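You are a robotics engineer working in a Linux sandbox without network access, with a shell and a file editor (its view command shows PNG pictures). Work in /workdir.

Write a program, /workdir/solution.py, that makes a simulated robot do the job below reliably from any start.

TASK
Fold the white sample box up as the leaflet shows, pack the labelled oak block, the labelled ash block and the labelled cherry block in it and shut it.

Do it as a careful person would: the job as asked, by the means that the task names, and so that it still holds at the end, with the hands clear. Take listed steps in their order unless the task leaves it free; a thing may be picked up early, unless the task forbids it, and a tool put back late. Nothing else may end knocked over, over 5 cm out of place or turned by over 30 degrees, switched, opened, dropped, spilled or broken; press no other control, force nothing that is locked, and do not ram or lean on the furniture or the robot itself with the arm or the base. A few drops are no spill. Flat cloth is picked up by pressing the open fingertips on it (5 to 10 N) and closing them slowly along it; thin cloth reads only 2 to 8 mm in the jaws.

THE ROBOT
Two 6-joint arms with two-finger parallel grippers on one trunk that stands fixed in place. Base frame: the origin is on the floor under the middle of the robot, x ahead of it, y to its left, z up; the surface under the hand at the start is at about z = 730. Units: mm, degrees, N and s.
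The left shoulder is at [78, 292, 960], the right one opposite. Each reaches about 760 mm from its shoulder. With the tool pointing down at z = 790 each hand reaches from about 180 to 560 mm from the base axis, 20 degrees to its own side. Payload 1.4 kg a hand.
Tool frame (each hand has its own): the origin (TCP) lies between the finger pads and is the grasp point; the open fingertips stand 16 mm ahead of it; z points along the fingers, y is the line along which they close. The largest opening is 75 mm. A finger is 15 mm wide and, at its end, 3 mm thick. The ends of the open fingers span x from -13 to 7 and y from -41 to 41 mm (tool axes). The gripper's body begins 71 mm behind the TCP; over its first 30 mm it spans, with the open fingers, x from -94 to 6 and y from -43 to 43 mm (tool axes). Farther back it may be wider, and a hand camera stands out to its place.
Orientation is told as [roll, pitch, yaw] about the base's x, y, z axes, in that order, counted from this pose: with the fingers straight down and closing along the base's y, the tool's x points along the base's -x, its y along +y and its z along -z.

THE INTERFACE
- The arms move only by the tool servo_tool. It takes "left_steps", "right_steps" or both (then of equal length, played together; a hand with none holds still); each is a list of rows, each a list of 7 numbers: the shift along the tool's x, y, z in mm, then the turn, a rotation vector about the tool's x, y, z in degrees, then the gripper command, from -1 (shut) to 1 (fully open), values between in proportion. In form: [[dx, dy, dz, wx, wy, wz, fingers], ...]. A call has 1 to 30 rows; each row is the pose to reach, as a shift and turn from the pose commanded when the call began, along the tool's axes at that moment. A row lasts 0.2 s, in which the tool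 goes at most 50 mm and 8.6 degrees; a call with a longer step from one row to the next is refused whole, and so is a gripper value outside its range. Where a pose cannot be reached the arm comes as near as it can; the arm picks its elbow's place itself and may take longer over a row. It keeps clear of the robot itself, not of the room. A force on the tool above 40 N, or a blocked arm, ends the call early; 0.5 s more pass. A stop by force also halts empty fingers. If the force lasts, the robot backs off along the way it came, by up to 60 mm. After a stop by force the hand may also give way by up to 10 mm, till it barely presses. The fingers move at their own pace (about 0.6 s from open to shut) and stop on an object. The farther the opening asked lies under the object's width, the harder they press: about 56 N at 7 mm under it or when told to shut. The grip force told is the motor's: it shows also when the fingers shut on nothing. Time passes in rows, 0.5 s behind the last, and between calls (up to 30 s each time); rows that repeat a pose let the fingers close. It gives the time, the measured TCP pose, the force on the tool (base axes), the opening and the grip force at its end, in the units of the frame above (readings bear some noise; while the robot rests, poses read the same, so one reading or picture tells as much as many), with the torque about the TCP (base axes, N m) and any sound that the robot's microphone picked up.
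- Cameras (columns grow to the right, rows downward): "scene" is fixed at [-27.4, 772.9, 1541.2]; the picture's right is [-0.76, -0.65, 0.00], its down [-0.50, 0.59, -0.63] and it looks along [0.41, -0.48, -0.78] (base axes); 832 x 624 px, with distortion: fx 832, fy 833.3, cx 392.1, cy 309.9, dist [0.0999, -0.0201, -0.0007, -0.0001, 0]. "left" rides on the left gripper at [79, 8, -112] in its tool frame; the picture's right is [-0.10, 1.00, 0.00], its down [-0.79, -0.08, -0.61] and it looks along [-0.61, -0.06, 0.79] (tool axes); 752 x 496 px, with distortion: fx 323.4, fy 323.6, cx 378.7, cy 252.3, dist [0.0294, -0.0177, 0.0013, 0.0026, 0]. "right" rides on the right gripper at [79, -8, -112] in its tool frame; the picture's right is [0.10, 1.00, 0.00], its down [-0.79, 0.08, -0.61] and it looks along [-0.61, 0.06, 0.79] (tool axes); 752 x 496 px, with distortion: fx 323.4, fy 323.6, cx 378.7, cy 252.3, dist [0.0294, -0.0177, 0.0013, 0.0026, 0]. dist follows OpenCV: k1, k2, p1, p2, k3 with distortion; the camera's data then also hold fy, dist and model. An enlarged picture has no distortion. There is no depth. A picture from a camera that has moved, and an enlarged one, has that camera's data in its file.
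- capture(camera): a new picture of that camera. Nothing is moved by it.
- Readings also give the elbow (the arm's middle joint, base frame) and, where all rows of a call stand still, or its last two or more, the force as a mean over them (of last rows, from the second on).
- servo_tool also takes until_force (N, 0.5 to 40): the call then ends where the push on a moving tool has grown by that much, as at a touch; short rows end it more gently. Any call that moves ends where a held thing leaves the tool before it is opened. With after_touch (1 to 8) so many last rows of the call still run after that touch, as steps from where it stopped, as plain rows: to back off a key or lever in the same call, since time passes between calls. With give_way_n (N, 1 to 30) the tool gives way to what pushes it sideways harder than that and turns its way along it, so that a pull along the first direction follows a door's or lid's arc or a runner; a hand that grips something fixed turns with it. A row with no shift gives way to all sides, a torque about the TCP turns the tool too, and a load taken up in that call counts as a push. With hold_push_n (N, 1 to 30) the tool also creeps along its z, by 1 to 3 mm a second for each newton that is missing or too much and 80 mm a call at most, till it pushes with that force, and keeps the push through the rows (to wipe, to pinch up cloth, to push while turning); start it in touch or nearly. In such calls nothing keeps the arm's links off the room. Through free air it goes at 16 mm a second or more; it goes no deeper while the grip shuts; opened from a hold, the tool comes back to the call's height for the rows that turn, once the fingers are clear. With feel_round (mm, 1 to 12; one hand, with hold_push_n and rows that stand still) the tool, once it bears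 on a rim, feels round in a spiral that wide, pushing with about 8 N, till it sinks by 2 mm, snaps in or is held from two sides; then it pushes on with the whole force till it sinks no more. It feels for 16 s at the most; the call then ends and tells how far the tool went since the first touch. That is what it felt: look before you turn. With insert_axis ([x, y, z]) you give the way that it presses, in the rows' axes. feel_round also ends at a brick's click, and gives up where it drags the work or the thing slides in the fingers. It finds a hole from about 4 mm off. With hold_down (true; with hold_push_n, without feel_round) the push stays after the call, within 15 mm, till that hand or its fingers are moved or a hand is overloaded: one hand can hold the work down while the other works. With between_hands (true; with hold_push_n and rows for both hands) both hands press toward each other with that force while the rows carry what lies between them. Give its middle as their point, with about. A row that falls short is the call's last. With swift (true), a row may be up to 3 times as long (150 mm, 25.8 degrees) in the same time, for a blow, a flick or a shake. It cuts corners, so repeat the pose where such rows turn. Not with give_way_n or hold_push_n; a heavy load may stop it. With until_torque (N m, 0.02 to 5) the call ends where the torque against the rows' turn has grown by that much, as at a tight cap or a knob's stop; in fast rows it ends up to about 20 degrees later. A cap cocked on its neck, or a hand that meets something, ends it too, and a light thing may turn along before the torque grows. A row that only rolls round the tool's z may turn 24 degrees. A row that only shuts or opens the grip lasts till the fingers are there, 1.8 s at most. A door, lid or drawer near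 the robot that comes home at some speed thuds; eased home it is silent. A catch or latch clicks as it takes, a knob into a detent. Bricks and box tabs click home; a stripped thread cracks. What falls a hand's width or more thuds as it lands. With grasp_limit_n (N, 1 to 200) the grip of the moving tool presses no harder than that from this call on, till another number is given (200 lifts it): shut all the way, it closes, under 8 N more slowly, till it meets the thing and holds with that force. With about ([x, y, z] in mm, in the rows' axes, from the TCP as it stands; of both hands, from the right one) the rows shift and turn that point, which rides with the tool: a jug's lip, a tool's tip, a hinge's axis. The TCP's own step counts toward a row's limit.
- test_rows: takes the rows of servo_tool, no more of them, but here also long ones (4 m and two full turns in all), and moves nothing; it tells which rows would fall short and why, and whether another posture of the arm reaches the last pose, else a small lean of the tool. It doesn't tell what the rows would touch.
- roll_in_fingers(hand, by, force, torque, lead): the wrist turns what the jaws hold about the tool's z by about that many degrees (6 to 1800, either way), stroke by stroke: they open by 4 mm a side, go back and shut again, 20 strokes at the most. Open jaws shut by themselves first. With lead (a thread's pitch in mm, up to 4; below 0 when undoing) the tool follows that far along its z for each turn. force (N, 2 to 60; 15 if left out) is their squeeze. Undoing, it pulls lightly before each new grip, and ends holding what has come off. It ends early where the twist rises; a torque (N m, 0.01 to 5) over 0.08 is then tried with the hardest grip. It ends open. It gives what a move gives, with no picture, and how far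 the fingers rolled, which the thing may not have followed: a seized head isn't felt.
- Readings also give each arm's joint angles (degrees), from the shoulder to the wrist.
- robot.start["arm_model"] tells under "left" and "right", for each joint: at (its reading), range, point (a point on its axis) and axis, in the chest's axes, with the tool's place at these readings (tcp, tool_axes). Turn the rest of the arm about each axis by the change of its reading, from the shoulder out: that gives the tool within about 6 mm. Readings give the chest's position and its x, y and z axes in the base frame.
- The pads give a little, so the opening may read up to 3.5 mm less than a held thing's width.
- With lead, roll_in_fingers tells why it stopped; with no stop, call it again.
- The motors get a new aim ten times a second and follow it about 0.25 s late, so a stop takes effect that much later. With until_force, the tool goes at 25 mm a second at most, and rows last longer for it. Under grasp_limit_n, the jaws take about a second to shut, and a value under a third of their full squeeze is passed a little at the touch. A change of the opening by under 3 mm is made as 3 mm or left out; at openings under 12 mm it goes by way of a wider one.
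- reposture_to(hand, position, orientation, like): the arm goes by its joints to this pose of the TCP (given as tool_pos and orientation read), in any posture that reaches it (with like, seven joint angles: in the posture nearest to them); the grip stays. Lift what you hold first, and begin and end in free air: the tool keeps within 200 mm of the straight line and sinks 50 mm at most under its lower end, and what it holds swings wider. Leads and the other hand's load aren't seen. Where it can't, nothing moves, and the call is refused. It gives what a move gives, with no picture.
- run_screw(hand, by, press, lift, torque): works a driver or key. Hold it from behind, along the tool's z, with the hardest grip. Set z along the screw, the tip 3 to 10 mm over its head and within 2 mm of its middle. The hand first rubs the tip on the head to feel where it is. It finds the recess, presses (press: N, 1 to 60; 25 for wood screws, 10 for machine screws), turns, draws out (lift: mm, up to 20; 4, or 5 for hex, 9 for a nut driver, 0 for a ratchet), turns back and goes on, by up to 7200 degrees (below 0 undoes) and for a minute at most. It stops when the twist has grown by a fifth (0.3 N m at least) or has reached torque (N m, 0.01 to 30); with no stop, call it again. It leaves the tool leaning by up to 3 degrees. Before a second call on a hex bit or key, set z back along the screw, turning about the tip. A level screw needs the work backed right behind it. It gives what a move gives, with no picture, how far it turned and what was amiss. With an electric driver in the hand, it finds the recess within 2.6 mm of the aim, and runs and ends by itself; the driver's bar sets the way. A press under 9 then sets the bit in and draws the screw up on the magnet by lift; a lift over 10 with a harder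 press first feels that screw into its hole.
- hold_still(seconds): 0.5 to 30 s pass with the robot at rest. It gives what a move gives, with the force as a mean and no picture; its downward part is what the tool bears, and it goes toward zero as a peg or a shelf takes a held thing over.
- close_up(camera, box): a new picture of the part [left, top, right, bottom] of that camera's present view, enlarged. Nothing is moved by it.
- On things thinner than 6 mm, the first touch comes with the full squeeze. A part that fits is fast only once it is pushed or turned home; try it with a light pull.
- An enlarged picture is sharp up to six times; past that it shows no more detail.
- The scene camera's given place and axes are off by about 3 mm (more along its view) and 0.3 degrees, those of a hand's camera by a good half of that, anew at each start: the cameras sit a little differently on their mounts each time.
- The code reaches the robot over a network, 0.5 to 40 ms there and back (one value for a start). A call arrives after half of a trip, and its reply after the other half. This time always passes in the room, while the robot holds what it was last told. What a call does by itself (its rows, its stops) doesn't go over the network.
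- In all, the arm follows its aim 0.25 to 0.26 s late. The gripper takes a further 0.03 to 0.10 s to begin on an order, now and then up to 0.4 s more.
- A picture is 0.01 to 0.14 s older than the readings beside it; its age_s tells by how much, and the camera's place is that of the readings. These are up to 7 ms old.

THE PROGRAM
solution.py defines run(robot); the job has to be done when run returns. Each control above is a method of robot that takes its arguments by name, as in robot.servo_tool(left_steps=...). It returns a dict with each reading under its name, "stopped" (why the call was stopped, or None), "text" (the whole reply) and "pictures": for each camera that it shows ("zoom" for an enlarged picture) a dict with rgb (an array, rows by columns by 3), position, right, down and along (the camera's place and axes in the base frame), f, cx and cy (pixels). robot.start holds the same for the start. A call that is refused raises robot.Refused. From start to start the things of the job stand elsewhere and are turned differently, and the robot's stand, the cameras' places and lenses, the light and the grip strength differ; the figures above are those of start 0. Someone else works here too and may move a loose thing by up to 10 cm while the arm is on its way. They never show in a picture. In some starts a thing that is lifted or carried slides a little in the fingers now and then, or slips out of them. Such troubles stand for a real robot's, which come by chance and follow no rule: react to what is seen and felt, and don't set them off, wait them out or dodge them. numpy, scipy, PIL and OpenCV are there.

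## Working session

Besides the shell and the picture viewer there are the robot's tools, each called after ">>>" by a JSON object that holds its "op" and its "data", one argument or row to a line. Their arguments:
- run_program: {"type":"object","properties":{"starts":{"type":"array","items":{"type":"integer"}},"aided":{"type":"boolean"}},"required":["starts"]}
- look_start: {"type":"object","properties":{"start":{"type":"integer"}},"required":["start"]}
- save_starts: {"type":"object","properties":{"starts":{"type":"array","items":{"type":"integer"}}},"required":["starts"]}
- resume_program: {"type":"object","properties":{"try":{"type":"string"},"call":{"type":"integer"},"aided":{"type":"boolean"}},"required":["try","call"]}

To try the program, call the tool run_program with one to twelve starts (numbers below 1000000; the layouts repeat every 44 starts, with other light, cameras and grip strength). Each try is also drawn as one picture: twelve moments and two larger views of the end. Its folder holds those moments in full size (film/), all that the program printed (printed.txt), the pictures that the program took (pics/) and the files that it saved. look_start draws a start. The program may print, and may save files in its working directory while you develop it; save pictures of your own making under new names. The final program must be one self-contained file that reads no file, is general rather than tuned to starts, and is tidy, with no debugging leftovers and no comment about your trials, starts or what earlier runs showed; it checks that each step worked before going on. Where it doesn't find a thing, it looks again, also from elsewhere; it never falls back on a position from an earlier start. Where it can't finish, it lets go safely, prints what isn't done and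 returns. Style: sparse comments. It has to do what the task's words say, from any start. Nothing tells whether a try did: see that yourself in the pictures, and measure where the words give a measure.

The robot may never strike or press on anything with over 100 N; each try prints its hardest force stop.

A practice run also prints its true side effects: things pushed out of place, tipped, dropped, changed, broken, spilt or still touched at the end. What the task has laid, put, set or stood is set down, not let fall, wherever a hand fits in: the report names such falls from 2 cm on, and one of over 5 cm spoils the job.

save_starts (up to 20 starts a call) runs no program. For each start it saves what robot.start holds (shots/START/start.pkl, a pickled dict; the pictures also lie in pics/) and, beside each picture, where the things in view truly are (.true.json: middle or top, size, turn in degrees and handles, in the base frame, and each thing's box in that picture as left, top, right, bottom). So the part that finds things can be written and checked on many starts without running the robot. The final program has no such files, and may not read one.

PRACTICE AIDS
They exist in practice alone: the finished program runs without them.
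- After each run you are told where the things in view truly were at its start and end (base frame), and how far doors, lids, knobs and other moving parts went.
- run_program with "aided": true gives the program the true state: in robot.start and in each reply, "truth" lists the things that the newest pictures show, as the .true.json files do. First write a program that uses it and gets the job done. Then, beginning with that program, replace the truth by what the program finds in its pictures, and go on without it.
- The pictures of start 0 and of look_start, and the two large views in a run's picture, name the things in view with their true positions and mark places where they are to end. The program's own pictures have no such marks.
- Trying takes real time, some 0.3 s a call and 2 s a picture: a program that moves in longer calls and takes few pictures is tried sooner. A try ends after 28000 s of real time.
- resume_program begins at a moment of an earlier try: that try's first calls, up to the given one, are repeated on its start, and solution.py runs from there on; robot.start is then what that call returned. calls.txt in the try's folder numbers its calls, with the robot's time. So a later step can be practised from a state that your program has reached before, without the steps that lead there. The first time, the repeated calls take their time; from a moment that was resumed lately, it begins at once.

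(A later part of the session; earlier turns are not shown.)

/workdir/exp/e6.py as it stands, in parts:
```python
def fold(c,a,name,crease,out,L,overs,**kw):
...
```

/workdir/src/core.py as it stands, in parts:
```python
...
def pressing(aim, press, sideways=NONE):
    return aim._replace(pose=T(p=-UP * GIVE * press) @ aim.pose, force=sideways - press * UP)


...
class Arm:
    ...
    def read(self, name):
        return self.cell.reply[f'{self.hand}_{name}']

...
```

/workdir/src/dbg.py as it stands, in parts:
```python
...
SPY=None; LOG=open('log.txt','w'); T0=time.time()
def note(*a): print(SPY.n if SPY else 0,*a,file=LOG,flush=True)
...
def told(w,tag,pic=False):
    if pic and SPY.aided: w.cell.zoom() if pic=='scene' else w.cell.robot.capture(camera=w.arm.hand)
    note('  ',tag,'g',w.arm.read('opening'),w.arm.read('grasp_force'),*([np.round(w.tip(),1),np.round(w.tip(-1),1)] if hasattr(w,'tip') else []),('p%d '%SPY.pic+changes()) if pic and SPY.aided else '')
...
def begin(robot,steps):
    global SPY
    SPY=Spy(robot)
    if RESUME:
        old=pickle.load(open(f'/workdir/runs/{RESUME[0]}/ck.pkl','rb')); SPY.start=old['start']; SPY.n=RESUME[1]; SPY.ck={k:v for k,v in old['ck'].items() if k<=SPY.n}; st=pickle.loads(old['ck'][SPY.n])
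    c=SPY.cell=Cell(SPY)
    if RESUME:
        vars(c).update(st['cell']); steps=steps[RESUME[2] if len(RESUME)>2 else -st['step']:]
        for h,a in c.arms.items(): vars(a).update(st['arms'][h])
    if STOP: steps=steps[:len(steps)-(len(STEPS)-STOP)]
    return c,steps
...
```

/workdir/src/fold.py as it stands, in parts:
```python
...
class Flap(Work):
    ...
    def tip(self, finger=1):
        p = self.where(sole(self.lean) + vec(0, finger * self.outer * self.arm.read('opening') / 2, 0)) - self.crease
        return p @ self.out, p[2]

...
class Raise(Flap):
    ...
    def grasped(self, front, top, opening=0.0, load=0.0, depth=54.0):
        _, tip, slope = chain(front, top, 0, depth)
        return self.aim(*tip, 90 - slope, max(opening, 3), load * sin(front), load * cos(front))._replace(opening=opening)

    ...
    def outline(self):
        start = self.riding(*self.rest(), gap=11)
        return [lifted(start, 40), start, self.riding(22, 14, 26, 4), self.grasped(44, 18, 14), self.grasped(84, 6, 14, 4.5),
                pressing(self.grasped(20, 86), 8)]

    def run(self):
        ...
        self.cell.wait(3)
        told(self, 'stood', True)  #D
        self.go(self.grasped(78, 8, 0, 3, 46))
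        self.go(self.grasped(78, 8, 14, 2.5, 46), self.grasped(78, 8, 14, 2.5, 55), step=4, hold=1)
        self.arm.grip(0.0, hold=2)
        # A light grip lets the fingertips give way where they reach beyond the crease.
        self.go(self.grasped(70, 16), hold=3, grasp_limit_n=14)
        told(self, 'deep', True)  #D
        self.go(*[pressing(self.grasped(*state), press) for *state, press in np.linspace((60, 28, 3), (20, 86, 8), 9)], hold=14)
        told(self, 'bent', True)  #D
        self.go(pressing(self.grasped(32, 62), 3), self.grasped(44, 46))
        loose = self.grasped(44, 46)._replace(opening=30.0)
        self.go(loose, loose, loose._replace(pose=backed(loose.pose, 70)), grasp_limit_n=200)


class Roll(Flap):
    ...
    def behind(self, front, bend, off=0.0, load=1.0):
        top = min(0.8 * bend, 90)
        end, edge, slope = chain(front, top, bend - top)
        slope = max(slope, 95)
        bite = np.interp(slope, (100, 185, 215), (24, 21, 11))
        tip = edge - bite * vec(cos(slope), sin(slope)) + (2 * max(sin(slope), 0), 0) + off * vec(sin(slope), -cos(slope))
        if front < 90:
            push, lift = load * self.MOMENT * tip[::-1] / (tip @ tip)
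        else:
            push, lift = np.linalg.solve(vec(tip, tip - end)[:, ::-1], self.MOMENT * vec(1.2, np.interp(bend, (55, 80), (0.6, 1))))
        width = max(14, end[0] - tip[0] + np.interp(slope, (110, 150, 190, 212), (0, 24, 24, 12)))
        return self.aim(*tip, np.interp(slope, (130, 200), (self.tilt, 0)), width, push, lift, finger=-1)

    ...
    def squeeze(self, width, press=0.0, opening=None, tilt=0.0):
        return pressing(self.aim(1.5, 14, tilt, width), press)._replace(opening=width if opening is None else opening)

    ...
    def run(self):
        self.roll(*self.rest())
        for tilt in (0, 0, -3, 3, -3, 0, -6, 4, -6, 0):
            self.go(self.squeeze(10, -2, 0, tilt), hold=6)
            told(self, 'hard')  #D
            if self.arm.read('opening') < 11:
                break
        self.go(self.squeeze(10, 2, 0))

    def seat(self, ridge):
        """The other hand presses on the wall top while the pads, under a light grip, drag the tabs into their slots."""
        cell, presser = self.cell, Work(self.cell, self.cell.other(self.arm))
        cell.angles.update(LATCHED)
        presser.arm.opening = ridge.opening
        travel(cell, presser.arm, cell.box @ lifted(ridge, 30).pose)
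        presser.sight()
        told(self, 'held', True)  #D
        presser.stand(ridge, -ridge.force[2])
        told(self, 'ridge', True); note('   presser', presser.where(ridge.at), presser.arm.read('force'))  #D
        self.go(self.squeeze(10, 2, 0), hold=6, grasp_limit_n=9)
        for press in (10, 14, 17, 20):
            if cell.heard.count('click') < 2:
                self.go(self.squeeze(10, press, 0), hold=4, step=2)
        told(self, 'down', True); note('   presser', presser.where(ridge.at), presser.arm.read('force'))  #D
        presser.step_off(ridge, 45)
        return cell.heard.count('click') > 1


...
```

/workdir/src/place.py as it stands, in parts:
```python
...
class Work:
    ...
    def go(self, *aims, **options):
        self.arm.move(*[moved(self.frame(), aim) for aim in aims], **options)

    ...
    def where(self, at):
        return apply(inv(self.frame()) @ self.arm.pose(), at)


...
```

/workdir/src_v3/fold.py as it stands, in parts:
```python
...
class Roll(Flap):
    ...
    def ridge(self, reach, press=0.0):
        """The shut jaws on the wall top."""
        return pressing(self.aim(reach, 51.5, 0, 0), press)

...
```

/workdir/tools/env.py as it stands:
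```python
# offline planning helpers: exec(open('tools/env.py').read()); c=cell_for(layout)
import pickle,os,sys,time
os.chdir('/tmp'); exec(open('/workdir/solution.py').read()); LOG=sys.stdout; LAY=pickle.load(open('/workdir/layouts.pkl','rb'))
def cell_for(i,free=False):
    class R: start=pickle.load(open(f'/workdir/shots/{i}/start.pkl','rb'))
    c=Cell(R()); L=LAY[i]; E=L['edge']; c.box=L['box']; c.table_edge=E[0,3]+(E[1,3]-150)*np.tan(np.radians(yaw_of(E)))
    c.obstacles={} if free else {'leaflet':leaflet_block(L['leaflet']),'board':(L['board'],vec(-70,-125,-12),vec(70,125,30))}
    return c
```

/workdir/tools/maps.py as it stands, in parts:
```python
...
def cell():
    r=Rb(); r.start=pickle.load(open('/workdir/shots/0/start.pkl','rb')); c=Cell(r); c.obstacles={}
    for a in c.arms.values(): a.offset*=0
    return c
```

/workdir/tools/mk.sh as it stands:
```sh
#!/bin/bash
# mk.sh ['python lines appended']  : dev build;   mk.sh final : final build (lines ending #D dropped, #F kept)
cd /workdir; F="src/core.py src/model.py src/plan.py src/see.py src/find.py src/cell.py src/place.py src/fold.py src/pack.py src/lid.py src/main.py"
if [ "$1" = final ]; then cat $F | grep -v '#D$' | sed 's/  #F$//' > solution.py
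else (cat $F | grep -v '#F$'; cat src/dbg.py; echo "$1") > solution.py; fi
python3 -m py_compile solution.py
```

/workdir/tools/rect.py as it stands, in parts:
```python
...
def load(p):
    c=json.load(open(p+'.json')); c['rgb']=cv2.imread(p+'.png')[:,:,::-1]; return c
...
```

```bash
cd /workdir; cat src/plan.py; cat tools/rollsim.py; cat tools/tips.py; cat runs/080_start2/log.txt
```

```text
# ---------------------------------------------------------------- keeping clear

# Balls in tool axes (x, y, z, radius); a finger's y counts outward from its pad.
FINGER = np.array([(1.5, 1, 10, 6), (-3, 3, -3, 9), (-3, 4, -20, 11), (-22, 4, -14, 9), (-5, 9, -42, 14),
                   (-42, 7, -36, 13), (-30, 12, -56, 15), (-66, 10, -52, 13), (-89, 14, -64, 15), (-44, 12, -74, 15),
                   (-3, 15, -57, 13)])
HOUSING = np.array([(x, y, -75, 22) for x in (-10, -44, -78) for y in (-24, 24)]
                   + [(-44, 0, z, 33) for z in (-112, -145, -175)]
                   + [(5, 0, -122, 13), (32, 0, -122, 12), (58, 0, -122, 12), (87, 0, -123, 19)])
HAND = np.r_[FINGER, FINGER * vec(1, -1, 1, 1), HOUSING][:, :3]
SPREAD = np.outer(np.repeat([0.5, -0.5, 0], [len(FINGER), len(FINGER), len(HOUSING)]), [0, 1, 0])
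RADII = np.r_[FINGER[:, 3], FINGER[:, 3], HOUSING[:, 3], 34, 36, 36, 44, 42, 42, 42, 42, 46, 42, 42]
BERTH = RADII + np.r_[np.zeros(len(HAND) + 3), 0, 8, 16, 26, 36, 45, 45, 45]  # what the other arm has to keep off
TIPS = [0, 1, len(FINGER), len(FINGER) + 1]
PLATFORM = vec(-300, -440, 795), vec(175, 440, 868)


def balls(arm, poses, opening):
    """Centres of the balls that cover the arm, for each pose."""
    own = HAND + np.multiply.outer(opening, SPREAD)
    shoulder, elbow, knuckle, wrist, across = arm.kin.shape(poses)[2]
    links = ([wrist + 74 * across, (2 * wrist + knuckle) / 3 + 66 * across, (2 * wrist + knuckle) / 3 - 10 * across]
             + [knuckle + (elbow - knuckle) * k for k in np.linspace(0, 1, 6)]
             + [elbow + (shoulder - elbow) * k for k in (0.25, 0.5)])
    return np.concatenate([own @ poses[:, :3, :3].transpose(0, 2, 1) + poses[:, None, :3, 3], np.stack(links, 1)], 1)


def outside(points, low, high):
    d = np.maximum(low - points, points - high)
    return np.linalg.norm(np.maximum(d, 0), axis=-1) + np.minimum(d.max(-1), 0)


def apart(centres, points):
    """For each set of balls, its distance from the points."""
    return (cdist(centres.reshape(-1, 3), points).min(1).reshape(len(centres), -1) - RADII).min(1)


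def between(centres, others):
    """For each set of balls, its distance from all sets of the other arm."""
    distances = cdist(centres.reshape(-1, 3), others.reshape(-1, 3)) - np.tile(BERTH, len(others))
    return (distances.min(1).reshape(len(centres), -1) - BERTH).min(1)


def bulk(arm, q=None):
    """The arm's balls in that posture, or as it stands."""
    return balls(arm, arm.kin.pose((arm.q if q is None else q) + arm.offset)[None], arm.opening)


def body_room(arm, centres):
    """How far the balls are from the robot's platform, and the hand from its own shoulder and upper arm."""
    hand, shoulder = centres[:, :len(HAND)], arm.kin.points[0] * (1, 1, 0)
    own = np.concatenate([centres[:, -2:], np.broadcast_to(shoulder + np.outer((890, 960), UP), (len(centres), 2, 3))], 1)
    near = np.linalg.norm(hand[:, :, None] - own[:, None], axis=-1) - RADII[:len(HAND), None] - (42, 42, 58, 70)
    return np.minimum((outside(centres, *PLATFORM) - RADII).min(1), near.min((1, 2)))


def room(cell, arm, poses, opening, ignored=None):
    """For each pose, how far the arm is from its limits and from the fixed things."""
    centres = balls(arm, poses, opening)
    margins = [2 * arm.kin.inverse(poses)[1], body_room(arm, centres),
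               np.delete(centres[..., 2] - RADII - TABLE, TIPS, 1).min(1) * 3]
    # A finger that came down on card beyond the table's edge would tip the box off.
    margins.append(np.maximum(centres[:, TIPS, 0] - cell.table_edge - 15, 3 * (centres[:, TIPS, 2] - TABLE - 40)).min(1))
    for name, (frame, low, high) in cell.obstacles.items():
        if name != ignored:
            margins.append((outside(apply(inv(frame), centres), low, high) - RADII).min(1))
    return np.min(margins, 0)


def loaded(cell, arm, aims):
    """Room for the stacked aims and for the poses commanded to exert their forces, and how far those lead."""
    q = arm.kin.inverse(aims.pose)[0] - arm.offset
    led = arm.kin.pose(q + arm.kin.torques(q, aims.force, aims.at) / STIFFNESS)
    centres = balls(arm, led, aims.opening)
    margin = np.min([room(cell, arm, aims.pose, aims.opening), 4 * arm.kin.inverse(led)[1] + 4, body_room(arm, centres)], 0)
    return margin, centres, np.linalg.norm(led[:, :3, 3] - aims.pose[:, :3, 3], axis=1)


def backed(pose, distance):
    return pose @ T(p=-UP * distance)


def raised(pose, height):
    return T(p=UP * max(0.0, TABLE + height - apply(pose, TIP)[2])) @ pose


def way_room(cell, arm, stops, others):
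    """The least room on a way that goes by the joints from stop to stop."""
    q = np.concatenate([np.linspace(a, b, int(np.abs(b - a).max() / 3) + 2)[1:] for a, b in zip(stops, stops[1:])])
    poses = arm.kin.pose(q + arm.offset)
    centres = balls(arm, poses, arm.opening)
    return min(room(cell, arm, poses, arm.opening).min(), apart(centres, cell.card()).min(),
               centres[:, TIPS, 2].min() - TABLE - 12, between(centres, others).min() - 8)


def posture(arm, pose):
    (q,), (slack,) = arm.kin.inverse(pose[None])
    return q - arm.offset if slack > -1 else None


def route(cell, arm, start, end, others):
    """The shortest way between two postures that is clear, and by how much it has less room than its ends allow."""
    here, there = arm.kin.pose(np.array([start, end]) + arm.offset)
    ways, dice = [[start, end]], np.random.default_rng(cell.failures.total())
    for height in (90, 140, 200):
        for stops in ((raised(here, height), raised(there, height)), (backed(here, height - 50), backed(there, height - 50))):
            ways.append([start, *(q for q in (posture(arm, pose) for pose in stops) if q is not None), end])
    for i in range(120):
        way = ways[1 + i % 6]
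        middle = (way[1] + way[-2] + arm.rest * i / 60) / (2 + i / 60) + dice.normal(0, 8 + i / 6, 6)
        if np.all(np.abs(middle - arm.kin.limits.mean(1)) < np.ptp(arm.kin.limits, axis=1) / 2 - 4):
            ways.append([start, way[1], middle, way[-2], end])
    enough = min(16.0, way_room(cell, arm, [end, end], others) - 2, way_room(cell, arm, [start, start], others) - 2)
    margins = []
    for i, way in enumerate(ways):
        margins.append(way_room(cell, arm, way, others))
        if max(margins) >= enough - i / 25:
            break
    best = int(np.argmax(margins))
    return ways[best][1:], enough - margins[best] if margins[best] > min(enough - 5, 0) else np.inf


def convoy(cell, *orders):
    """Each order lists the arms that move in turn, with their postures; plays the first order that is clear."""
    options = []
    for order in orders:
        at, legs, lack = {arm: arm.q for arm in cell.arms.values()}, [], 0.0
        for arm, end in order:
            if end is None:
                raise NoWay('a pose is out of reach')
            others = bulk(cell.other(arm), at[cell.other(arm)])
            if between(bulk(arm, end), others)[0] < 0:
                lack = np.inf
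            if lack < np.inf and np.abs(end - at[arm]).max() > 0.2:
                stops, short = route(cell, arm, at[arm], end, others)
                at[arm], legs, lack = end, legs + [(arm, stops)], max(lack, short)
        options.append((lack, legs))
        if lack < 5:
            break
    lack, legs = min(options, key=lambda option: option[0])
    if lack == np.inf:
        raise NoWay('there is no clear way')
    for arm, stops in legs:
        if arm.adrift:
            arm.anchor()
        arm.swing(*stops)


def travel(cell, arm, pose):
    convoy(cell, [(arm, posture(arm, pose))])


def retreat(cell, arm, distance):
    """Draws the hand back and up, as far as the arm can and by the line that has most room."""
    here, others, options = arm.goal(), bulk(cell.other(arm)), []
    for upward in (0.5, 0.0, 1.0):
        way = unit(upward * UP - (1 - upward) * here[:3, 2]) * distance
        poses = np.array([T(p=way * share) @ here for share in np.linspace(0, 1, 9)])
        margin = np.minimum(room(cell, arm, poses, arm.opening), between(balls(arm, poses, arm.opening), others) - 4)
        count = np.argmax(np.r_[margin < min(margin[0], 2) - 1, True])
        options.append((count, poses[count - 1]))
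    arm.move(Aim(max(options, key=lambda option: option[0])[1]), step=15)


def park(cell, arm):
    other = cell.other(arm)
    convoy(cell, [(arm, arm.rest)], [(other, other.rest), (arm, arm.rest)])


def bring(cell, arm, aim, *later):
    """To the aim, with the other arm sent to rest if it is in the way there or at the later aims."""
    arm.opening = aim.opening
    other, aims = cell.other(arm), stacked([aim, *later])
    centres = np.r_[balls(arm, aims.pose, aims.opening), loaded(cell, arm, aims)[1]]
    go, yields = (arm, posture(arm, aim.pose)), (other, other.rest)
    orders = [go], [yields, go], [(arm, arm.rest), yields, go]
    convoy(cell, *orders[int(between(centres, bulk(other)).min() < 30):])


def bring_both(cell, arm, aim, others_aim):
    other = cell.other(arm)
    arm.opening, other.opening = aim.opening, others_aim.opening
    one, two = (arm, posture(arm, aim.pose)), (other, posture(other, others_aim.pose))
    rests = (other, other.rest), (arm, arm.rest)
    convoy(cell, [one, two], [two, one], [rests[0], one, two], [rests[1], two, one], [*rests, two, one], [*rests[::-1], one, two])
import numpy as np, itertools
cos=lambda a:np.cos(np.radians(a)); sin=lambda a:np.sin(np.radians(a)); vec=lambda *a:np.array(a,float)
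L=vec(48.2,6.7,44.6)
def chain(a):
    s=np.cumsum(a,-1); p=np.cumsum(L[:,None]*np.stack([cos(s),sin(s)],-1),-2)+(0,1.5); return p,s[...,2]
def tip(front,bend,bites):
    top=min(.8*bend,90); p,s=chain(vec(front,top,bend-top)); edge=p[2]+1.5*vec(sin(s),-cos(s)); s=max(s,95)
    return edge-np.interp(s,*bites)*vec(cos(s),sin(s))+(2*max(sin(s),0),0)
def sim(cases,paths,mu):
    rest,mx,My=(np.array([c[i] for c in cases],float) for i in (1,2,3)); a=rest.copy(); n=len(a); anchor=np.full(n,np.nan); live=np.ones(n,bool); out=np.zeros((n,5)); 
    for P in paths:
        p,s=chain(a); t=np.c_[cos(s),sin(s)]; nn=np.c_[-sin(s),cos(s)]; d=P-p[:,1]; r=(d*t).sum(1); N=np.maximum(0,(d*nn).sum(1)+1.5)*3
        anchor=np.where((N==0)|np.isnan(anchor),r,anchor); Ft=np.clip((r-anchor)*3,-mu*N,mu*N); anchor=r-Ft/3
        F=N[:,None]*nn+Ft[:,None]*t; H=np.concatenate([np.tile([[[0,1.5]]],(n,1,1)),p[:,:2]],1); D=P[:,None]-H
        M=D[...,0]*F[:,None,1]-D[...,1]*F[:,None,0]; R=My*np.minimum(1,(a-rest)/(mx-rest)); R[:,0]+=np.clip(a[:,0]-60,0,30)*1.5+np.maximum(0,a[:,0]-90)*60
        a=a+live[:,None]*(M-R)*vec(.002,.006,.006); live&=(r<44.6)|(N==0)&(s<120)
        out[live]=np.c_[a,s,np.maximum(out[:,4],a[:,0])][live]
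    return out
C=[('079',(32,0,54),(62,18,99),(214,230,190)),('076',(25,24,3),(50,52,19),(214,200,205)),('pop',(52,34,72),(91,60,119),(214,200,190)),('virgin',(47,2,13),(86,20,32),(214,240,200)),
  ('top81',(47,44,13),(86,81,32),(214,190,200)),('top65',(47,33,13),(86,65,32),(214,195,200)),('inner70',(47,2,36),(86,20,70),(214,230,190)),('half',(47,25,13),(86,52,32),(214,200,200))]
def path(rest,bites,g0,g1,k):
    f,b=rest[0],rest[1]+rest[2]; b1=b+g1+k*b
    way=[(f,b),*np.linspace((f+8,b+g0),(88,b1),6),*[(90,a) for a in range(66,140,12) if a>b1+4],(90,145)]
    P=np.array([tip(*w,bites) for w in way]); P=np.r_[[P[0]+(14,0)],P]; s=np.r_[0,np.cumsum(np.linalg.norm(np.diff(P,axis=0),axis=1))]; u=np.linspace(0,s[-1],5000)
    return np.c_[np.interp(u,s,P[:,0]),np.interp(u,s,P[:,1])]
if __name__=='__main__':
  print([c[0] for c in C])
  for bites,k in [(((100,140,180),(22,14,11)),0),(((100,140,180),(22,14,11)),.3),(((100,160,200),(22,20,12)),0),(((100,160,200),(22,20,12)),.3),(((100,190,220),(24,22,12)),0),(((100,190,220),(24,22,12)),.3)]:
    paths=np.stack([path(c[1],bites,14,22,k) for c in C],1); print(bites,k)
    for mu in (.3,.6,.9): print('  ',mu,' '.join('%3d/%3d(%2d)'%(o[0],o[3],o[4]) for o in sim(C,paths,mu)))
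# tip path in flap axes (front): python3 tools/tips.py run a b hand
import sys,pickle
RUN,a,b,hand=sys.argv[1],int(sys.argv[2]),int(sys.argv[3]),sys.argv[4]
exec(open('/workdir/tools/env.py').read())
L=pickle.load(open(f'/workdir/runs/{RUN}/log.pkl','rb')); st=pickle.load(open(f'/workdir/runs/{RUN}/ck.pkl','rb'))['start']
k=Kinematics(st['arm_model'][hand],vec(0,0,round(st['chest position'][2])))
for d in L:
    if a<=d['n']<=b and 'servo' in d['kind']:
        A=d['arms'][hand]; B=inv(d['box']); P=B@k.pose(np.array(d[hand+'_joint angles'])[JOINTS]+A['offset']); G=B@k.pose(A['q']+A['offset']); o=d[hand+'_opening']
        f=lambda P:[np.round(vec(-86.5-p[1],p[2]),1) for p in sorted((apply(P,(1.5,s*o/2,16)) for s in(1,-1)),key=lambda p:-p[1])]
        F=B[:3,:3]@A['force']; M=B[:3,:3]@np.array(d[hand+'_force'])
        print(d['n'],'g',o,'is',*f(P),'aim',f(G)[0],'u%.0f'%apply(P,TIP)[0],'tilt %.0f/%.0f'%(np.degrees(np.arcsin(P[1,2])),np.degrees(np.arcsin(G[1,2]))),'F',F[1:],'read',M[1:])
590 == raising the front wall t0 cpu0 wall0
590 -- ck
590 -- ck
590 DO Raise front right [0.0, 1.0, 0.0, 14.0] score 23 hold [ 0. 65.] [ 0.  -0.6 -0.8] -14.0 at [360.  51.  19.]
595   glance p2 [ 1.   0.  -0.2] sup 103 0.95
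599    touch left -1.7 -1.7
603   glance p4 [-2.6 -1.  -0.1] sup 64 0.96
606    touch right -4.8 -4.8
607    edge g 30.8 2.4 [93.4 -0.1] [63.6  7.7] 
609    up g 30.6 1.3 [56.2 68.1] [26.5 75.6] p5 inner=28 be-=81 top=12 be+=75 front=32 side-=82 fe+=80 side+=84 fe-=80 box(368, 57, 20, 0)
612    grasp g 2.1 50.5 [34.  48.6] [32.1 49.6] p6 inner=10 top=0 front=51 side+=82
618    stood g 2.1 51.5 [ 1.6 60.7] [-0.5 60.8] p7 inner=6 top=-2 front=85 side-=80 fe+=89 side+=80 fe-=88
623    deep g 3.0 15.0 [14.2 47.7] [11.2 48. ] p8 top=5 front=76 fe+=86 fe-=86
625    bent g 4.1 9.9 [48.8  7.2] [44.9  6.1] p9 inner=22 top=81 front=3 fe+=80 fe-=80
634 check p12 t1151 sup 542 0.93 err [-7.1 -5.3 -1.4] front~27.9+-0.9 inner~55.2+-6.1 | inner=12 top=44 front=27 
634 == locking the front wall t1151 cpu3 wall78
634 -- ck
634 -- ck
634    searched 49 17 (array([345.,  75.]), 27)
634   carry left side+ (0, -1, 0) 27 1.0
639   glance p14 [ 1.5 -0.3  0.3] sup 79 0.96
642    wall g 2.1 59.2 
654 check p17 t1209 sup 505 0.93 err [-6.3 -4.8 -1.8] side+~83.4+-0.4 side-~81.8+-0.5 | side+=84 box(344, 77, 29, 0) BAD front:17/27
654 DO Roll front right [-40.0, 1.0, 10.0, 8.0] score 17 hold [ 0. 65.] [-0.5 -0.5 -0.7] -16.0 hold [ 72.  -82.5] [-0.6 -0.2 -0.8] -22.0 at [338.  72.  27.]
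659   glance p19 [-0.5 -0.6 -0.3] sup 102 0.80
663    touch left -0.1 -1.9
667   glance p21 [ 0.  -1.  -0.2] sup 149 0.84
680    rolled g 42.3 0.0 [13.3 43.9] [-29.   43.7] p22 inner=28 top=77 front=91 side-=92 fe+=100 side+=90 fe-=109
682    hard g 9.4 58.7 [ 1.  45.3] [-8.4 45.5] 
689   glance p24 [-0.1 -0.5  0. ] sup 59 0.77
690    held g 9.2 58.2 [-0.1 43.9] [-9.3 44.1] p25 inner=66 top=94 front=89 side-=90 fe+=90 fe-=90
693    ridge g 9.2 58.9 [ 0.1 43.9] [-9.1 44.1] p26 inner=64
693    presser [ 74.9 -80.7  46.1] [2.7, 0.2, 23.9]
699    down g 20.2 12.9 [-0.6 14.5] [-20.7  15.4] p27 inner=62 top=97
699    presser [ 75.2 -81.1  46.5] [-0.4, 1.4, 24.7]
703    open g 75.0 0.0 [29.6 20.2] [-45.4  22.7] p28 inner=37 top=57 front=55 side-=82 fe+=83 side+=84 fe-=82 box(345, 73, 29, 0)
710 check p31 t1292 sup 735 0.93 err [-6.6 -5.2 -1.9] front~51.8+-0.9 inner~94.8+-3.7 | front=52 
710 -- ck
710 Traceback (most recent call last):
  File "solution.py", line 2576, in run
    try: _run(robot)
         ~~~~^^^^^^^
  File "solution.py", line 2487, in run
    steps[0][1](cell)
    ~~~~~~~~~~~^^^^^^
  File "solution.py", line 2083, in roll_front
    perform(cell, Job(cell, works, family('front') + ['front ear+', 'front ear-'], [{'front': 85, 'top': 30, 'inner': 60}],
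    ~~~~~~~^^^^^^^^^^^^^^^^^^^^^^^^^^^^^^^^^^^^^^^^^^^^^^^^^^^^^^^^^^^^^^^^^^^^^^^^^^^^^^^^^^^^^^^^^^^^^^^^^^^^^^^^^^^^^^^^
                      standing_on(BACK_SPOTS, 16.0), on_ridge()), ['front', 'inner'])
                      ^^^^^^^^^^^^^^^^^^^^^^^^^^^^^^^^^^^^^^^^^^^^^^^^^^^^^^^^^^^^^^^
  File "solution.py", line 1602, in perform
    checkpoint(cell)  #D
    ~~~~~~~~~~^^^^^^
  File "solution.py", line 2558, in checkpoint
    if LIMIT and SPY.n>LIMIT: raise KeyError('limit')
                              ^^^^^^^^^^^^^^^^^^^^^^^
KeyError: 'limit'
```

```bash
cd /workdir; python3 tools/tips.py 080_start2 668 704 right
```

```text
668 g 14.0 is [83.8 35.1] [97.7 33.1] aim [83.8 36.2] u-35 tilt 8/8 F [0. 0.] read [0.7 1.8]
669 g 14.0 is [71.2 33. ] [85.  31.1] aim [69.9 35. ] u-37 tilt 8/8 F [0. 0.] read [-0.5  1.4]
670 g 14.0 is [53.9 47.6] [67.8 45.6] aim [54.5 42.9] u-33 tilt 8/8 F [0.6 0.7] read [-0.6 -2.1]
671 g 13.8 is [37.8 55. ] [51.5 53.1] aim [37.4 52.6] u-33 tilt 8/8 F [ 1.4 -0.6] read [-2.4 -2.1]
672 g 21.9 is [19.  60.6] [40.7 57.5] aim [20.7 58.4] u-33 tilt 8/8 F [ 2.2 -1.5] read [-1.9 -1.9]
673 g 40.7 is [ 0.4 59.7] [40.8 54.7] aim [ 3.8 59.4] u-33 tilt 7/6 F [ 2.7 -2.4] read [-3.2  2. ]
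674 g 50.6 is [-15.4  56.9] [35.  52.6] aim [-13.   55.8] u-34 tilt 5/4 F [ 2.7 -3. ] read [-4.7  4.5]
675 g 53.1 is [-29.2  52.4] [23.9 49.8] aim [-27.   48.1] u-34 tilt 3/2 F [ 2.7 -4.2] read [-5.3  6.3]
676 g 56.1 is [-27.5  46.3] [28.6 45.9] aim [-31.9  43. ] u-35 tilt 0/1 F [  0.4 -10.4] read [-4.9 12.7]
677 g 50.8 is [-28.7  44.8] [22.1 45.3] aim [-33.7  35.1] u-35 tilt -1/-0 F [  1.1 -11.5] read [-5.4 16.9]
678 g 46.7 is [-29.   41.7] [17.7 42.3] aim [-33.9  27.4] u-35 tilt -1/-0 F [  2.2 -14.6] read [-4.1 23.9]
679 g 42.3 is [-28.1  39.9] [14.2 40. ] aim [-29.4  21.9] u-35 tilt -0/-0 F [  2.6 -15.7] read [-2.5 25.9]
681 g 22.3 is [-21.1  41.8] [ 1.1 41.1] aim [-17.8   9.9] u-33 tilt 2/-0 F [ 0. -2.] read [-1.7 15. ]
682 g 9.4 is [-7.4 41.7] [ 2.  41.5] aim [-7.3 10.5] u-33 tilt 1/-0 F [0. 2.] read [-0.3 10.8]
683 g 9.4 is [-8.3 40.6] [ 1.1 40.5] aim [-7.3  9.9] u-34 tilt 1/-0 F [ 0. -2.] read [-0.2 19.4]
684 g 9.4 is [-8.3 40.6] [ 1.1 40.5] aim [-7.3  9.9] u-34 tilt 1/-0 F [ 0. -2.] read [-0.9 20.3]
685 g 9.2 is [-8.  40.3] [ 1.2 40.1] aim [-7.2  9.9] u-35 tilt 1/-0 F [ 0. -2.] read [-0.8 19.5]
686 g 9.2 is [-8.4 40.3] [ 0.8 40.1] aim [-7.2  9.9] u-34 tilt 1/-0 F [ 0. -2.] read [-1.4 20.2]
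691 g 9.2 is [-8.4 40.3] [ 0.8 40.1] aim [-7.2  9.9] u-34 tilt 1/-0 F [ 0. -2.] read [-0.9 19.4]
692 g 9.2 is [-8.2 40.3] [ 1.  40.1] aim [-7.2  9.9] u-34 tilt 1/-0 F [ 0. -2.] read [-1.2 19. ]
694 g 9.9 is [-8.1 40.3] [ 1.8 40.1] aim [-7.6  9.9] u-34 tilt 1/-0 F [ 0. -2.] read [-0.2 18.9]
695 g 13.1 is [-12.   32.1] [ 1.1 31.8] aim [-9.2  8.6] u-34 tilt 1/-0 F [  0. -10.] read [-0.9 23.1]
696 g 16.6 is [-16.4  23.3] [ 0.2 22.7] aim [-10.9   8. ] u-34 tilt 2/-0 F [  0. -14.] read [-1.  22.8]
697 g 18.4 is [-17.1  17.4] [ 1.3 16.7] aim [-11.8   7.5] u-35 tilt 2/-0 F [  0. -17.] read [ 0.2 23.7]
698 g 20.2 is [-19.9  11.5] [ 0.3 10.6] aim [-12.7   7. ] u-37 tilt 3/-0 F [  0. -20.] read [ 0.  24.3]
700 g 20.2 is [-19.9  11.5] [ 0.3 10.6] aim [-12.7   7. ] u-37 tilt 3/-0 F [  0. -20.] read [-0.8 24.2]
701 g 20.2 is [-18.3  16.8] [ 1.9 16. ] aim [-12.7  10.2] u-32 tilt 2/-0 F [0. 0.] read [-2.3  0. ]
702 g 75.0 is [-44.5  18.9] [30.5 16.5] aim [-40.1  10.2] u-30 tilt 2/-0 F [0. 0.] read [-0.9 -1.7]
704 g 75.0 is [-42.8  82.3] [32.2 80.9] aim [-40.1  80. ] u-41 tilt 1/-0 F [0. 0.] read [ 0.1 -2.1]
```

```bash
cd /workdir; python3 - <<'E'
import re
p='src/fold.py'; s=open(p).read()
s=s.replace("pressing(self.grasped(20, 86), 8)]","pressing(self.grasped(28, 74), 4)]")
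s=s.replace("np.linspace((60, 28, 3), (20, 86, 8), 9)], hold=14)","np.linspace((60, 28, 2), (28, 74, 4), 8)], hold=14)")
s=s.replace("self.go(pressing(self.grasped(32, 62), 3), self.grasped(44, 46))\n        loose = self.grasped(44, 46)._replace(opening=30.0)",
"self.go(self.grasped(44, 42))\n        loose = self.grasped(44, 42)._replace(opening=30.0)")
s=s.replace("bite = np.interp(slope, (100, 185, 215), (24, 21, 11))","bite = np.interp(slope, (100, 150, 190), (24, 17, 11))")
s=s.replace("""        for tilt in (0, 0, -3, 3, -3, 0, -6, 4, -6, 0):
            self.go(self.squeeze(10, -2, 0, tilt), hold=6)
            told(self, 'hard')  #D
            if self.arm.read('opening') < 11:
                break
        self.go(self.squeeze(10, 2, 0))
""","""        for tilt in (0, 0, -3, 3, -3, 0, -6, 4, -6, 0):
            self.go(self.squeeze(10, -2, 0, tilt), hold=6, grasp_limit_n=200)
            told(self, 'hard')  #D
            if self.tip(-1)[1] > 28:
                self.slide_down(lambda: self.tip(-1)[1] < 21)
            elif self.arm.read('opening') < 11:
                break
        self.go(self.squeeze(10, 2, 0))

    def slide_down(self, done):
        self.go(self.squeeze(10, 2, 0), hold=6, grasp_limit_n=9)
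        for press in (10, 14, 17, 20):
            if not done():
                self.go(self.squeeze(10, press, 0), hold=4, step=2)
        told(self, 'down', True)  #D
""")
s=s.replace("""        self.go(self.squeeze(10, 2, 0), hold=6, grasp_limit_n=9)
        for press in (10, 14, 17, 20):
            if cell.heard.count('click') < 2:
                self.go(self.squeeze(10, press, 0), hold=4, step=2)
        told(self, 'down', True); note('   presser', presser.where(ridge.at), presser.arm.read('force'))  #D
        presser.step_off""","""        self.slide_down(lambda: cell.heard.count('click') > 1)
        note('   presser', presser.where(ridge.at), presser.arm.read('force'))  #D
        presser.step_off""")
open(p,'w').write(s)
p='src/dbg.py'; s=open(p).read()
s=s.replace("""    if RESUME:
        old=""","""    global RESUME
    if isinstance(RESUME,list):
        def far(r):
            d=[d for d in pickle.load(open(f'/workdir/runs/{r[0]}/log.pkl','rb')) if d['n']==r[1]][0]
            return sum(np.abs(np.subtract(d[k],robot.start[k])).sum() for k in('left_tool_pos','right_tool_pos'))
        RESUME=min(RESUME,key=far); print('resuming',RESUME)
    if RESUME:
        old=""")
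open(p,'w').write(s)
E
ls runs | tail -20; for r in 076_start0 076_start1 076_start2 076_start4 076_start12 076_start17; do echo $r; grep -n "== " runs/$r/log.txt; done
```

```text
072_start3
073_start0
073_start12
073_start17
073_start3
074_start0
074_start1
074_start12
074_start17
075_start1
076_start0
076_start1
076_start12
076_start17
076_start2
076_start4
077_start2
078_start2
079_start2
080_start2
076_start0
1:0 == finding the things t0 cpu0 wall0
12:49 == folding the sides up t75 cpu12 wall72
83:280 == folding the ears in t518 cpu31 wall477
119:416 == raising the front wall t756 cpu44 wall738
143:488 == locking the front wall t872 cpu50 wall862
165:571 == folding the lid's flaps t1010 cpu62 wall1034
233:790 == packing the blocks t1413 cpu73 wall1434
269:910 == shutting the lid t1603 cpu81 wall1593
076_start1
1:0 == finding the things t0 cpu0 wall0
12:50 == folding the sides up t95 cpu12 wall82
83:285 == folding the ears in t508 cpu28 wall475
119:426 == raising the front wall t746 cpu47 wall745
138:478 == locking the front wall t829 cpu50 wall837
076_start2
1:0 == finding the things t0 cpu1 wall0
13:51 == folding the sides up t88 cpu13 wall80
133:430 == folding the ears in t778 cpu36 wall754
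169:568 == raising the front wall t1018 cpu56 wall1046
188:617 == locking the front wall t1100 cpu59 wall1144
076_start4
1:0 == finding the things t0 cpu0 wall0
13:54 == folding the sides up t88 cpu12 wall77
99:322 == folding the ears in t575 cpu28 wall522
135:462 == raising the front wall t808 cpu40 wall783
176:582 == locking the front wall t1004 cpu55 wall1008
220:762 == folding the lid's flaps t1291 cpu72 wall1323
301:1008 == packing the blocks t1746 cpu85 wall1797
345:1138 == shutting the lid t1950 cpu94 wall1958
076_start12
1:0 == finding the things t0 cpu0 wall0
12:49 == folding the sides up t80 cpu12 wall73
96:308 == folding the ears in t532 cpu28 wall506
132:447 == raising the front wall t776 cpu52 wall788
219:707 == locking the front wall t1155 cpu66 wall1225
076_start17
1:0 == finding the things t0 cpu0 wall0
12:49 == folding the sides up t80 cpu12 wall73
146:479 == folding the ears in t874 cpu38 wall806
235:841 == raising the front wall t1487 cpu95 wall1473
259:914 == locking the front wall t1604 cpu101 wall1592
```

```bash
cd /workdir; python3 - <<'E'
p='src/dbg.py'; s=open(p).read()
s=s.replace("    global RESUME\n","")
s=s.replace("    global SPY\n","    global SPY,RESUME,STOP,LIMIT\n")
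s=s.replace("print('resuming',RESUME)","print('resuming',RESUME); STOP,LIMIT=RESUME[3:]")
open(p,'w').write(s)
E
tools/mk.sh 'RESUME=[("077_start2",590,3,5,760),("076_start0",910,7,8,1060),("076_start12",447,3,5,660)]'
```

```text
(no output)
```

>>> {"op": "resume_program", "data": {
  "try": "077_start2",
  "call": 590,
  "aided": true
}}

```text
start 2: the program ran to its end; ended at 1088 s after 0 calls; force stops 0; side effects: none; picture: runs/081_start2/film.png
truly, at the start (base frame, mm): white sample box middle [312.0, 55.0, 731.0], turned 20.0 degrees; labelled oak block middle [346.0, -227.0, 751.0], turned -100.0 degrees; white sample box inside top [311.0, 57.0, 733.0], turned 20.0 degrees; labelled ash block middle [425.0, -241.0, 751.0], turned -100.0 degrees; labelled cherry block middle [504.0, -254.0, 751.0], turned -100.0 degrees; white sample box left side middle [199.0, 13.0, 731.0], turned to 0.0 degrees (shut 90.0, open 0.0); white sample box front wall middle [351.0, -49.0, 731.0], turned to -0.0 degrees (shut 90.0, open 0.0); white sample box left front ear middle [238.0, -92.0, 731.0], turned to -0.0 degrees (shut 90.0, open 0.0); white sample box wall top middle [360.0, -75.0, 731.0], turned to -0.0 degrees (shut 90.0, open 0.0); white sample box back wall middle [273.0, 159.0, 731.0], turned to -0.0 degrees (shut 90.0, open 0.0); white sample box left back ear middle [161.0, 116.0, 731.0], turned to 0.0 degrees (shut 90.0, open 0.0); white sample box inner wall middle [370.0, -100.0, 731.0], turned to 0.0 degrees (shut 90.0, open 0.0); order board middle [425.0, -241.0, 736.0], turned -100.0 degrees; white sample box right side middle [425.0, 97.0, 731.0], turned to 0.0 degrees (shut 90.0, open 0.0); white sample box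 right front ear middle [464.0, -8.0, 731.0], turned to -0.0 degrees (shut 90.0, open 0.0); white sample box right back ear middle [387.0, 200.0, 731.0], turned to 0.0 degrees (shut 90.0, open 0.0)
truly, at the end (base frame, mm): white sample box middle [368.0, 57.0, 732.0], turned 20.0 degrees; labelled oak block middle [346.0, -228.0, 751.0], turned -99.0 degrees; white sample box inside top [367.0, 58.0, 733.0], turned 20.0 degrees; labelled ash block middle [425.0, -241.0, 751.0], turned -99.0 degrees; labelled cherry block middle [504.0, -254.0, 751.0], turned -99.0 degrees; white sample box left back ear middle [269.0, 114.0, 759.0], turned to 80.6 degrees (shut 90.0, open 0.0); white sample box left side middle [274.0, 22.0, 756.0], turned to 82.4 degrees (shut 90.0, open 0.0); white sample box left front ear middle [331.0, -51.0, 759.0], turned to 80.3 degrees (shut 90.0, open 0.0); white sample box back wall middle [330.0, 161.0, 732.0], turned to -0.2 degrees (shut 90.0, open 0.0); white sample box right back ear middle [405.0, 167.0, 758.0], turned to 74.6 degrees (shut 90.0, open 0.0); white sample box left lid wing middle [188.0, 225.0, 732.0], turned to 0.3 degrees (shut 90.0, open 0.0); white sample box lid middle [293.0, 260.0, 731.0], turned to 0.2 degrees (shut 90.0, open 0.0); white sample box front wall middle [406.0, -47.0, 732.0], turned to 0.1 degrees (shut 90.0, open 0.0); white sample box right side middle [461.0, 91.0, 756.0], turned to 83.7 degrees (shut 90.0, open 0.0); white sample box wall top middle [415.0, -73.0, 732.0], turned to -0.3 degrees (shut 90.0, open 0.0); white sample box inner wall middle [424.0, -98.0, 736.0], turned to 11.9 degrees (shut 90.0, open 0.0)
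truly, parts that move: white sample box left side turns from 90 (shut) to 0 (open) degrees: 0 at the start, 0 to 82.4 on the way, 82.4 at the end; white sample box front wall turns from 90 (shut) to 0 (open) degrees: -0 at the start, -0 to 0.1 on the way, 0.1 at the end; white sample box left front ear turns from 90 (shut) to 0 (open) degrees: -0 at the start, -0 to 80.3 on the way, 80.3 at the end; white sample box wall top turns from 90 (shut) to 0 (open) degrees: -0 at the start, -0.3 to -0 on the way, -0.3 at the end; white sample box back wall turns from 90 (shut) to 0 (open) degrees: -0 at the start, -0.2 to -0 on the way, -0.2 at the end; white sample box left back ear turns from 90 (shut) to 0 (open) degrees: 0 at the start, 0 to 80.6 on the way, 80.6 at the end; white sample box inner wall turns from 90 (shut) to 0 (open) degrees: 0 at the start, 0 to 11.9 on the way, 11.9 at the end; white sample box right side turns from 90 (shut) to 0 (open) degrees: 0 at the start, 0 to 83.7 on the way, 83.7 at the end
py", line 2489, in run
    cell, steps = begin(robot, list(STEPS))  #D
                  ~~~~~^^^^^^^^^^^^^^^^^^^^
  File "solution.py", line 2574, in begin
    RESUME=min(RESUME,key=far); print('resuming',RESUME); STOP,LIMIT=RESUME[3:]
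  File "solution.py", line 2573, in far
    return sum(np.abs(np.subtract(d[k],robot.start[k])).sum() for k in('left_tool_pos','right_tool_pos'))
  File "solution.py", line 2573, in <genexpr>
    return sum(np.abs(np.subtract(d[k],robot.start[k])).sum() for k in('left_tool_pos','right_tool_pos'))
                                  ~^^^
KeyError: 'left_tool_pos'
```

>>> {"op": "resume_program", "data": {
  "try": "076_start0",
  "call": 910,
  "aided": true
}}

```text
start 0: the program ran to its end; ended at 1603 s after 0 calls; force stops 0; side effects: none; picture: runs/082_start0/film.png
truly, at the start (base frame, mm): white sample box middle [336.0, 246.0, 731.0], turned -7.0 degrees; labelled oak block middle [517.0, -143.0, 751.0], turned 71.0 degrees; white sample box inside top [336.0, 248.0, 733.0], turned -7.0 degrees; labelled ash block middle [441.0, -117.0, 751.0], turned 71.0 degrees; labelled cherry block middle [366.0, -90.0, 751.0], turned 71.0 degrees; order board middle [441.0, -117.0, 736.0], turned 71.0 degrees; white sample box inner wall middle [317.0, 82.0, 731.0], turned to 0.0 degrees (shut 90.0, open 0.0); white sample box front wall middle [324.0, 136.0, 731.0], turned to -0.0 degrees (shut 90.0, open 0.0); white sample box wall top middle [320.0, 109.0, 731.0], turned to -0.0 degrees (shut 90.0, open 0.0); white sample box left front ear middle [204.0, 148.0, 731.0], turned to -0.0 degrees (shut 90.0, open 0.0); white sample box left side middle [216.0, 260.0, 731.0], turned to 0.0 degrees (shut 90.0, open 0.0); white sample box right front ear middle [443.0, 121.0, 731.0], turned to -0.0 degrees (shut 90.0, open 0.0); white sample box right side middle [456.0, 232.0, 731.0], turned to 0.0 degrees (shut 90.0, open 0.0); white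 sample box back wall middle [349.0, 356.0, 731.0], turned to -0.0 degrees (shut 90.0, open 0.0); white sample box left back ear middle [229.0, 369.0, 731.0], turned to 0.0 degrees (shut 90.0, open 0.0); white sample box right back ear middle [469.0, 342.0, 731.0], turned to 0.0 degrees (shut 90.0, open 0.0)
truly, at the end (base frame, mm): white sample box middle [361.0, 130.0, 731.0], turned -18.0 degrees; labelled oak block middle [415.0, 115.0, 742.0], turned 72.0 degrees; white sample box inside top [361.0, 132.0, 733.0], turned -18.0 degrees; labelled ash block middle [312.0, 149.0, 742.0], turned 72.0 degrees; labelled cherry block middle [365.0, 127.0, 742.0], turned 72.0 degrees; white sample box left back ear middle [321.0, 235.0, 756.0], turned to 80.1 degrees (shut 90.0, open 0.0); white sample box left lid wing middle [333.0, 370.0, 748.0], turned to 60.1 degrees (shut 90.0, open 0.0); white sample box left side middle [268.0, 160.0, 756.0], turned to 88.8 degrees (shut 90.0, open 0.0); white sample box wall top middle [335.0, 51.0, 780.0], turned to 82.9 degrees (shut 90.0, open 0.0); white sample box right front ear middle [399.0, 30.0, 756.0], turned to 89.6 degrees (shut 90.0, open 0.0); white sample box back wall middle [395.0, 235.0, 731.0], turned to 0.0 degrees (shut 90.0, open 0.0); white sample box front wall middle [334.0, 47.0, 756.0], turned to 89.4 degrees (shut 90.0, open 0.0); white sample box inner wall middle [336.0, 54.0, 757.0], turned to 96.2 degrees (shut 90.0, open 0.0); white sample box lid middle [428.0, 336.0, 731.0], turned to -0.0 degrees (shut 90.0, open 0.0); white sample box right back ear middle [456.0, 194.0, 756.0], turned to 73.8 degrees (shut 90.0, open 0.0); white sample box left front ear middle [270.0, 72.0, 756.0],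 turned to 89.6 degrees (shut 90.0, open 0.0)
truly, parts that move: white sample box inner wall turns from 90 (shut) to 0 (open) degrees: 0 at the start, -0.1 to 107.7 on the way, 96.2 at the end; white sample box front wall turns from 90 (shut) to 0 (open) degrees: -0 at the start, -3.6 to 91.3 on the way, 89.4 at the end; white sample box wall top turns from 90 (shut) to 0 (open) degrees: -0 at the start, -0.6 to 97.4 on the way, 82.9 at the end; white sample box left front ear turns from 90 (shut) to 0 (open) degrees: -0 at the start, -10.4 to 142.4 on the way, 89.6 at the end; white sample box left side turns from 90 (shut) to 0 (open) degrees: 0 at the start, 0 to 141.1 on the way, 88.8 at the end; white sample box right front ear turns from 90 (shut) to 0 (open) degrees: -0 at the start, -16 to 121.6 on the way, 89.6 at the end; white sample box right side turns from 90 (shut) to 0 (open) degrees: 0 at the start, 0 to 143.4 on the way, 89.2 at the end; white sample box back wall turns from 90 (shut) to 0 (open) degrees: -0 at the start, -2.2 to 1.2 on the way, 0 at the end
py", line 2489, in run
    cell, steps = begin(robot, list(STEPS))  #D
                  ~~~~~^^^^^^^^^^^^^^^^^^^^
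  File "solution.py", line 2574, in begin
    RESUME=min(RESUME,key=far); print('resuming',RESUME); STOP,LIMIT=RESUME[3:]
  File "solution.py", line 2573, in far
    return sum(np.abs(np.subtract(d[k],robot.start[k])).sum() for k in('left_tool_pos','right_tool_pos'))
  File "solution.py", line 2573, in <genexpr>
    return sum(np.abs(np.subtract(d[k],robot.start[k])).sum() for k in('left_tool_pos','right_tool_pos'))
                                  ~^^^
KeyError: 'left_tool_pos'
```

```bash
cd /workdir; ls -lt --time-style=full-iso runs | head -4
```

```text
total 400
drwxr-xr-x 4 agent agent 4096 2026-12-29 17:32:05.942478646 +0000 082_start0
drwxr-xr-x 4 agent agent 4096 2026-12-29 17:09:41.806414388 +0000 081_start2
drwxr-xr-x 4 agent agent 4096 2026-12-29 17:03:54.538397786 +0000 080_start2
```

```bash
cd /workdir; python3 - <<'E'
import re
p='src/dbg.py'; s=open(p).read()
a=s.index("    if isinstance(RESUME,list):"); b=s.index("    if RESUME:\n        old=")
s=s[:a]+s[b:]; s=s.replace("global SPY,RESUME,STOP,LIMIT","global SPY")
open(p,'w').write(s)
E
tools/mk.sh 'RESUME=("076_start0",910,7); LIMIT=1060'
```

```text
(no output)
```

>>> {"op": "resume_program", "data": {
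  "try": "076_start0",
  "call": 910,
  "aided": true
}}

```text
start 0: the program ran to its end; ended at 1914 s after 165 calls; force stops 0; side effects: none; picture: runs/083_start0/film.png
truly, at the start (base frame, mm): white sample box middle [336.0, 246.0, 731.0], turned -7.0 degrees; labelled oak block middle [517.0, -143.0, 751.0], turned 71.0 degrees; white sample box inside top [336.0, 248.0, 733.0], turned -7.0 degrees; labelled ash block middle [441.0, -117.0, 751.0], turned 71.0 degrees; labelled cherry block middle [366.0, -90.0, 751.0], turned 71.0 degrees; order board middle [441.0, -117.0, 736.0], turned 71.0 degrees; white sample box inner wall middle [317.0, 82.0, 731.0], turned to 0.0 degrees (shut 90.0, open 0.0); white sample box front wall middle [324.0, 136.0, 731.0], turned to -0.0 degrees (shut 90.0, open 0.0); white sample box wall top middle [320.0, 109.0, 731.0], turned to -0.0 degrees (shut 90.0, open 0.0); white sample box left front ear middle [204.0, 148.0, 731.0], turned to -0.0 degrees (shut 90.0, open 0.0); white sample box left side middle [216.0, 260.0, 731.0], turned to 0.0 degrees (shut 90.0, open 0.0); white sample box right front ear middle [443.0, 121.0, 731.0], turned to -0.0 degrees (shut 90.0, open 0.0); white sample box right side middle [456.0, 232.0, 731.0], turned to 0.0 degrees (shut 90.0, open 0.0); white sample box back wall middle [349.0, 356.0, 731.0], turned to -0.0 degrees (shut 90.0, open 0.0); white sample box left back ear middle [229.0, 369.0, 731.0], turned to 0.0 degrees (shut 90.0, open 0.0); white sample box right back ear middle [469.0, 342.0, 731.0], turned to 0.0 degrees (shut 90.0, open 0.0)
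truly, at the end (base frame, mm): white sample box middle [360.0, 122.0, 731.0], turned -16.0 degrees; labelled oak block middle [415.0, 110.0, 742.0], turned 74.0 degrees; white sample box inside top [360.0, 124.0, 733.0], turned -16.0 degrees; labelled ash block middle [310.0, 141.0, 742.0], turned 74.0 degrees; labelled cherry block middle [364.0, 121.0, 742.0], turned 74.0 degrees; white sample box lid flap middle [412.0, 298.0, 887.0], turned to 94.3 degrees (shut 90.0, open 0.0); white sample box left lid wing middle [306.0, 299.0, 815.0], turned to 60.0 degrees (shut 90.0, open 0.0); white sample box wall top middle [336.0, 42.0, 780.0], turned to 83.9 degrees (shut 90.0, open 0.0); white sample box left front ear middle [271.0, 61.0, 756.0], turned to 89.6 degrees (shut 90.0, open 0.0); white sample box left side middle [267.0, 149.0, 756.0], turned to 89.4 degrees (shut 90.0, open 0.0); white sample box lid middle [407.0, 284.0, 806.0], turned to 65.4 degrees (shut 90.0, open 0.0); white sample box inner wall middle [337.0, 45.0, 757.0], turned to 95.2 degrees (shut 90.0, open 0.0); white sample box front wall middle [335.0, 39.0, 756.0], turned to 89.4 degrees (shut 90.0, open 0.0); white sample box left back ear middle [317.0, 226.0, 756.0], turned to 79.9 degrees (shut 90.0, open 0.0); white sample box right side middle [452.0, 94.0, 756.0], turned to 89.4 degrees (shut 90.0, open 0.0); white sample box right back ear middle [453.0, 189.0, 756.0], turned to 74.1 degrees (shut 90.0, open 0.0)
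truly, parts that move: white sample box inner wall turns from 90 (shut) to 0 (open) degrees: 0 at the start, 0 to 96.2 on the way, 95.2 at the end; white sample box front wall turns from 90 (shut) to 0 (open) degrees: -0 at the start, -0 to 90.6 on the way, 89.4 at the end; white sample box wall top turns from 90 (shut) to 0 (open) degrees: -0 at the start, -0 to 91.7 on the way, 83.9 at the end; white sample box left front ear turns from 90 (shut) to 0 (open) degrees: -0 at the start, -0 to 89.6 on the way, 89.6 at the end; white sample box left side turns from 90 (shut) to 0 (open) degrees: 0 at the start, 0 to 89.5 on the way, 89.4 at the end; white sample box right front ear turns from 90 (shut) to 0 (open) degrees: -0 at the start, -0 to -0 on the way, -0 at the end; white sample box right side turns from 90 (shut) to 0 (open) degrees: 0 at the start, 0 to 89.4 on the way, 89.4 at the end; white sample box back wall turns from 90 (shut) to 0 (open) degrees: -0 at the start, -0.1 to 12.4 on the way, -0 at the end
y", line 2582, in run
    try: _run(robot)
         ~~~~^^^^^^^
  File "solution.py", line 2493, in run
    steps[0][1](cell)
    ~~~~~~~~~~~^^^^^^
  File "solution.py", line 2473, in shut
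    perform(cell, Shutting(cell), ['back', 'lid', 'wing+', 'wing-'], 2.0)
    ~~~~~~~^^^^^^^^^^^^^^^^^^^^^^^^^^^^^^^^^^^^^^^^^^^^^^^^^^^^^^^^^^^^^^
  File "solution.py", line 1602, in perform
    checkpoint(cell)  #D
    ~~~~~~~~~~^^^^^^
  File "solution.py", line 2564, in checkpoint
    if LIMIT and SPY.n>LIMIT: raise KeyError('limit')
                              ^^^^^^^^^^^^^^^^^^^^^^^
KeyError: 'limit'
```

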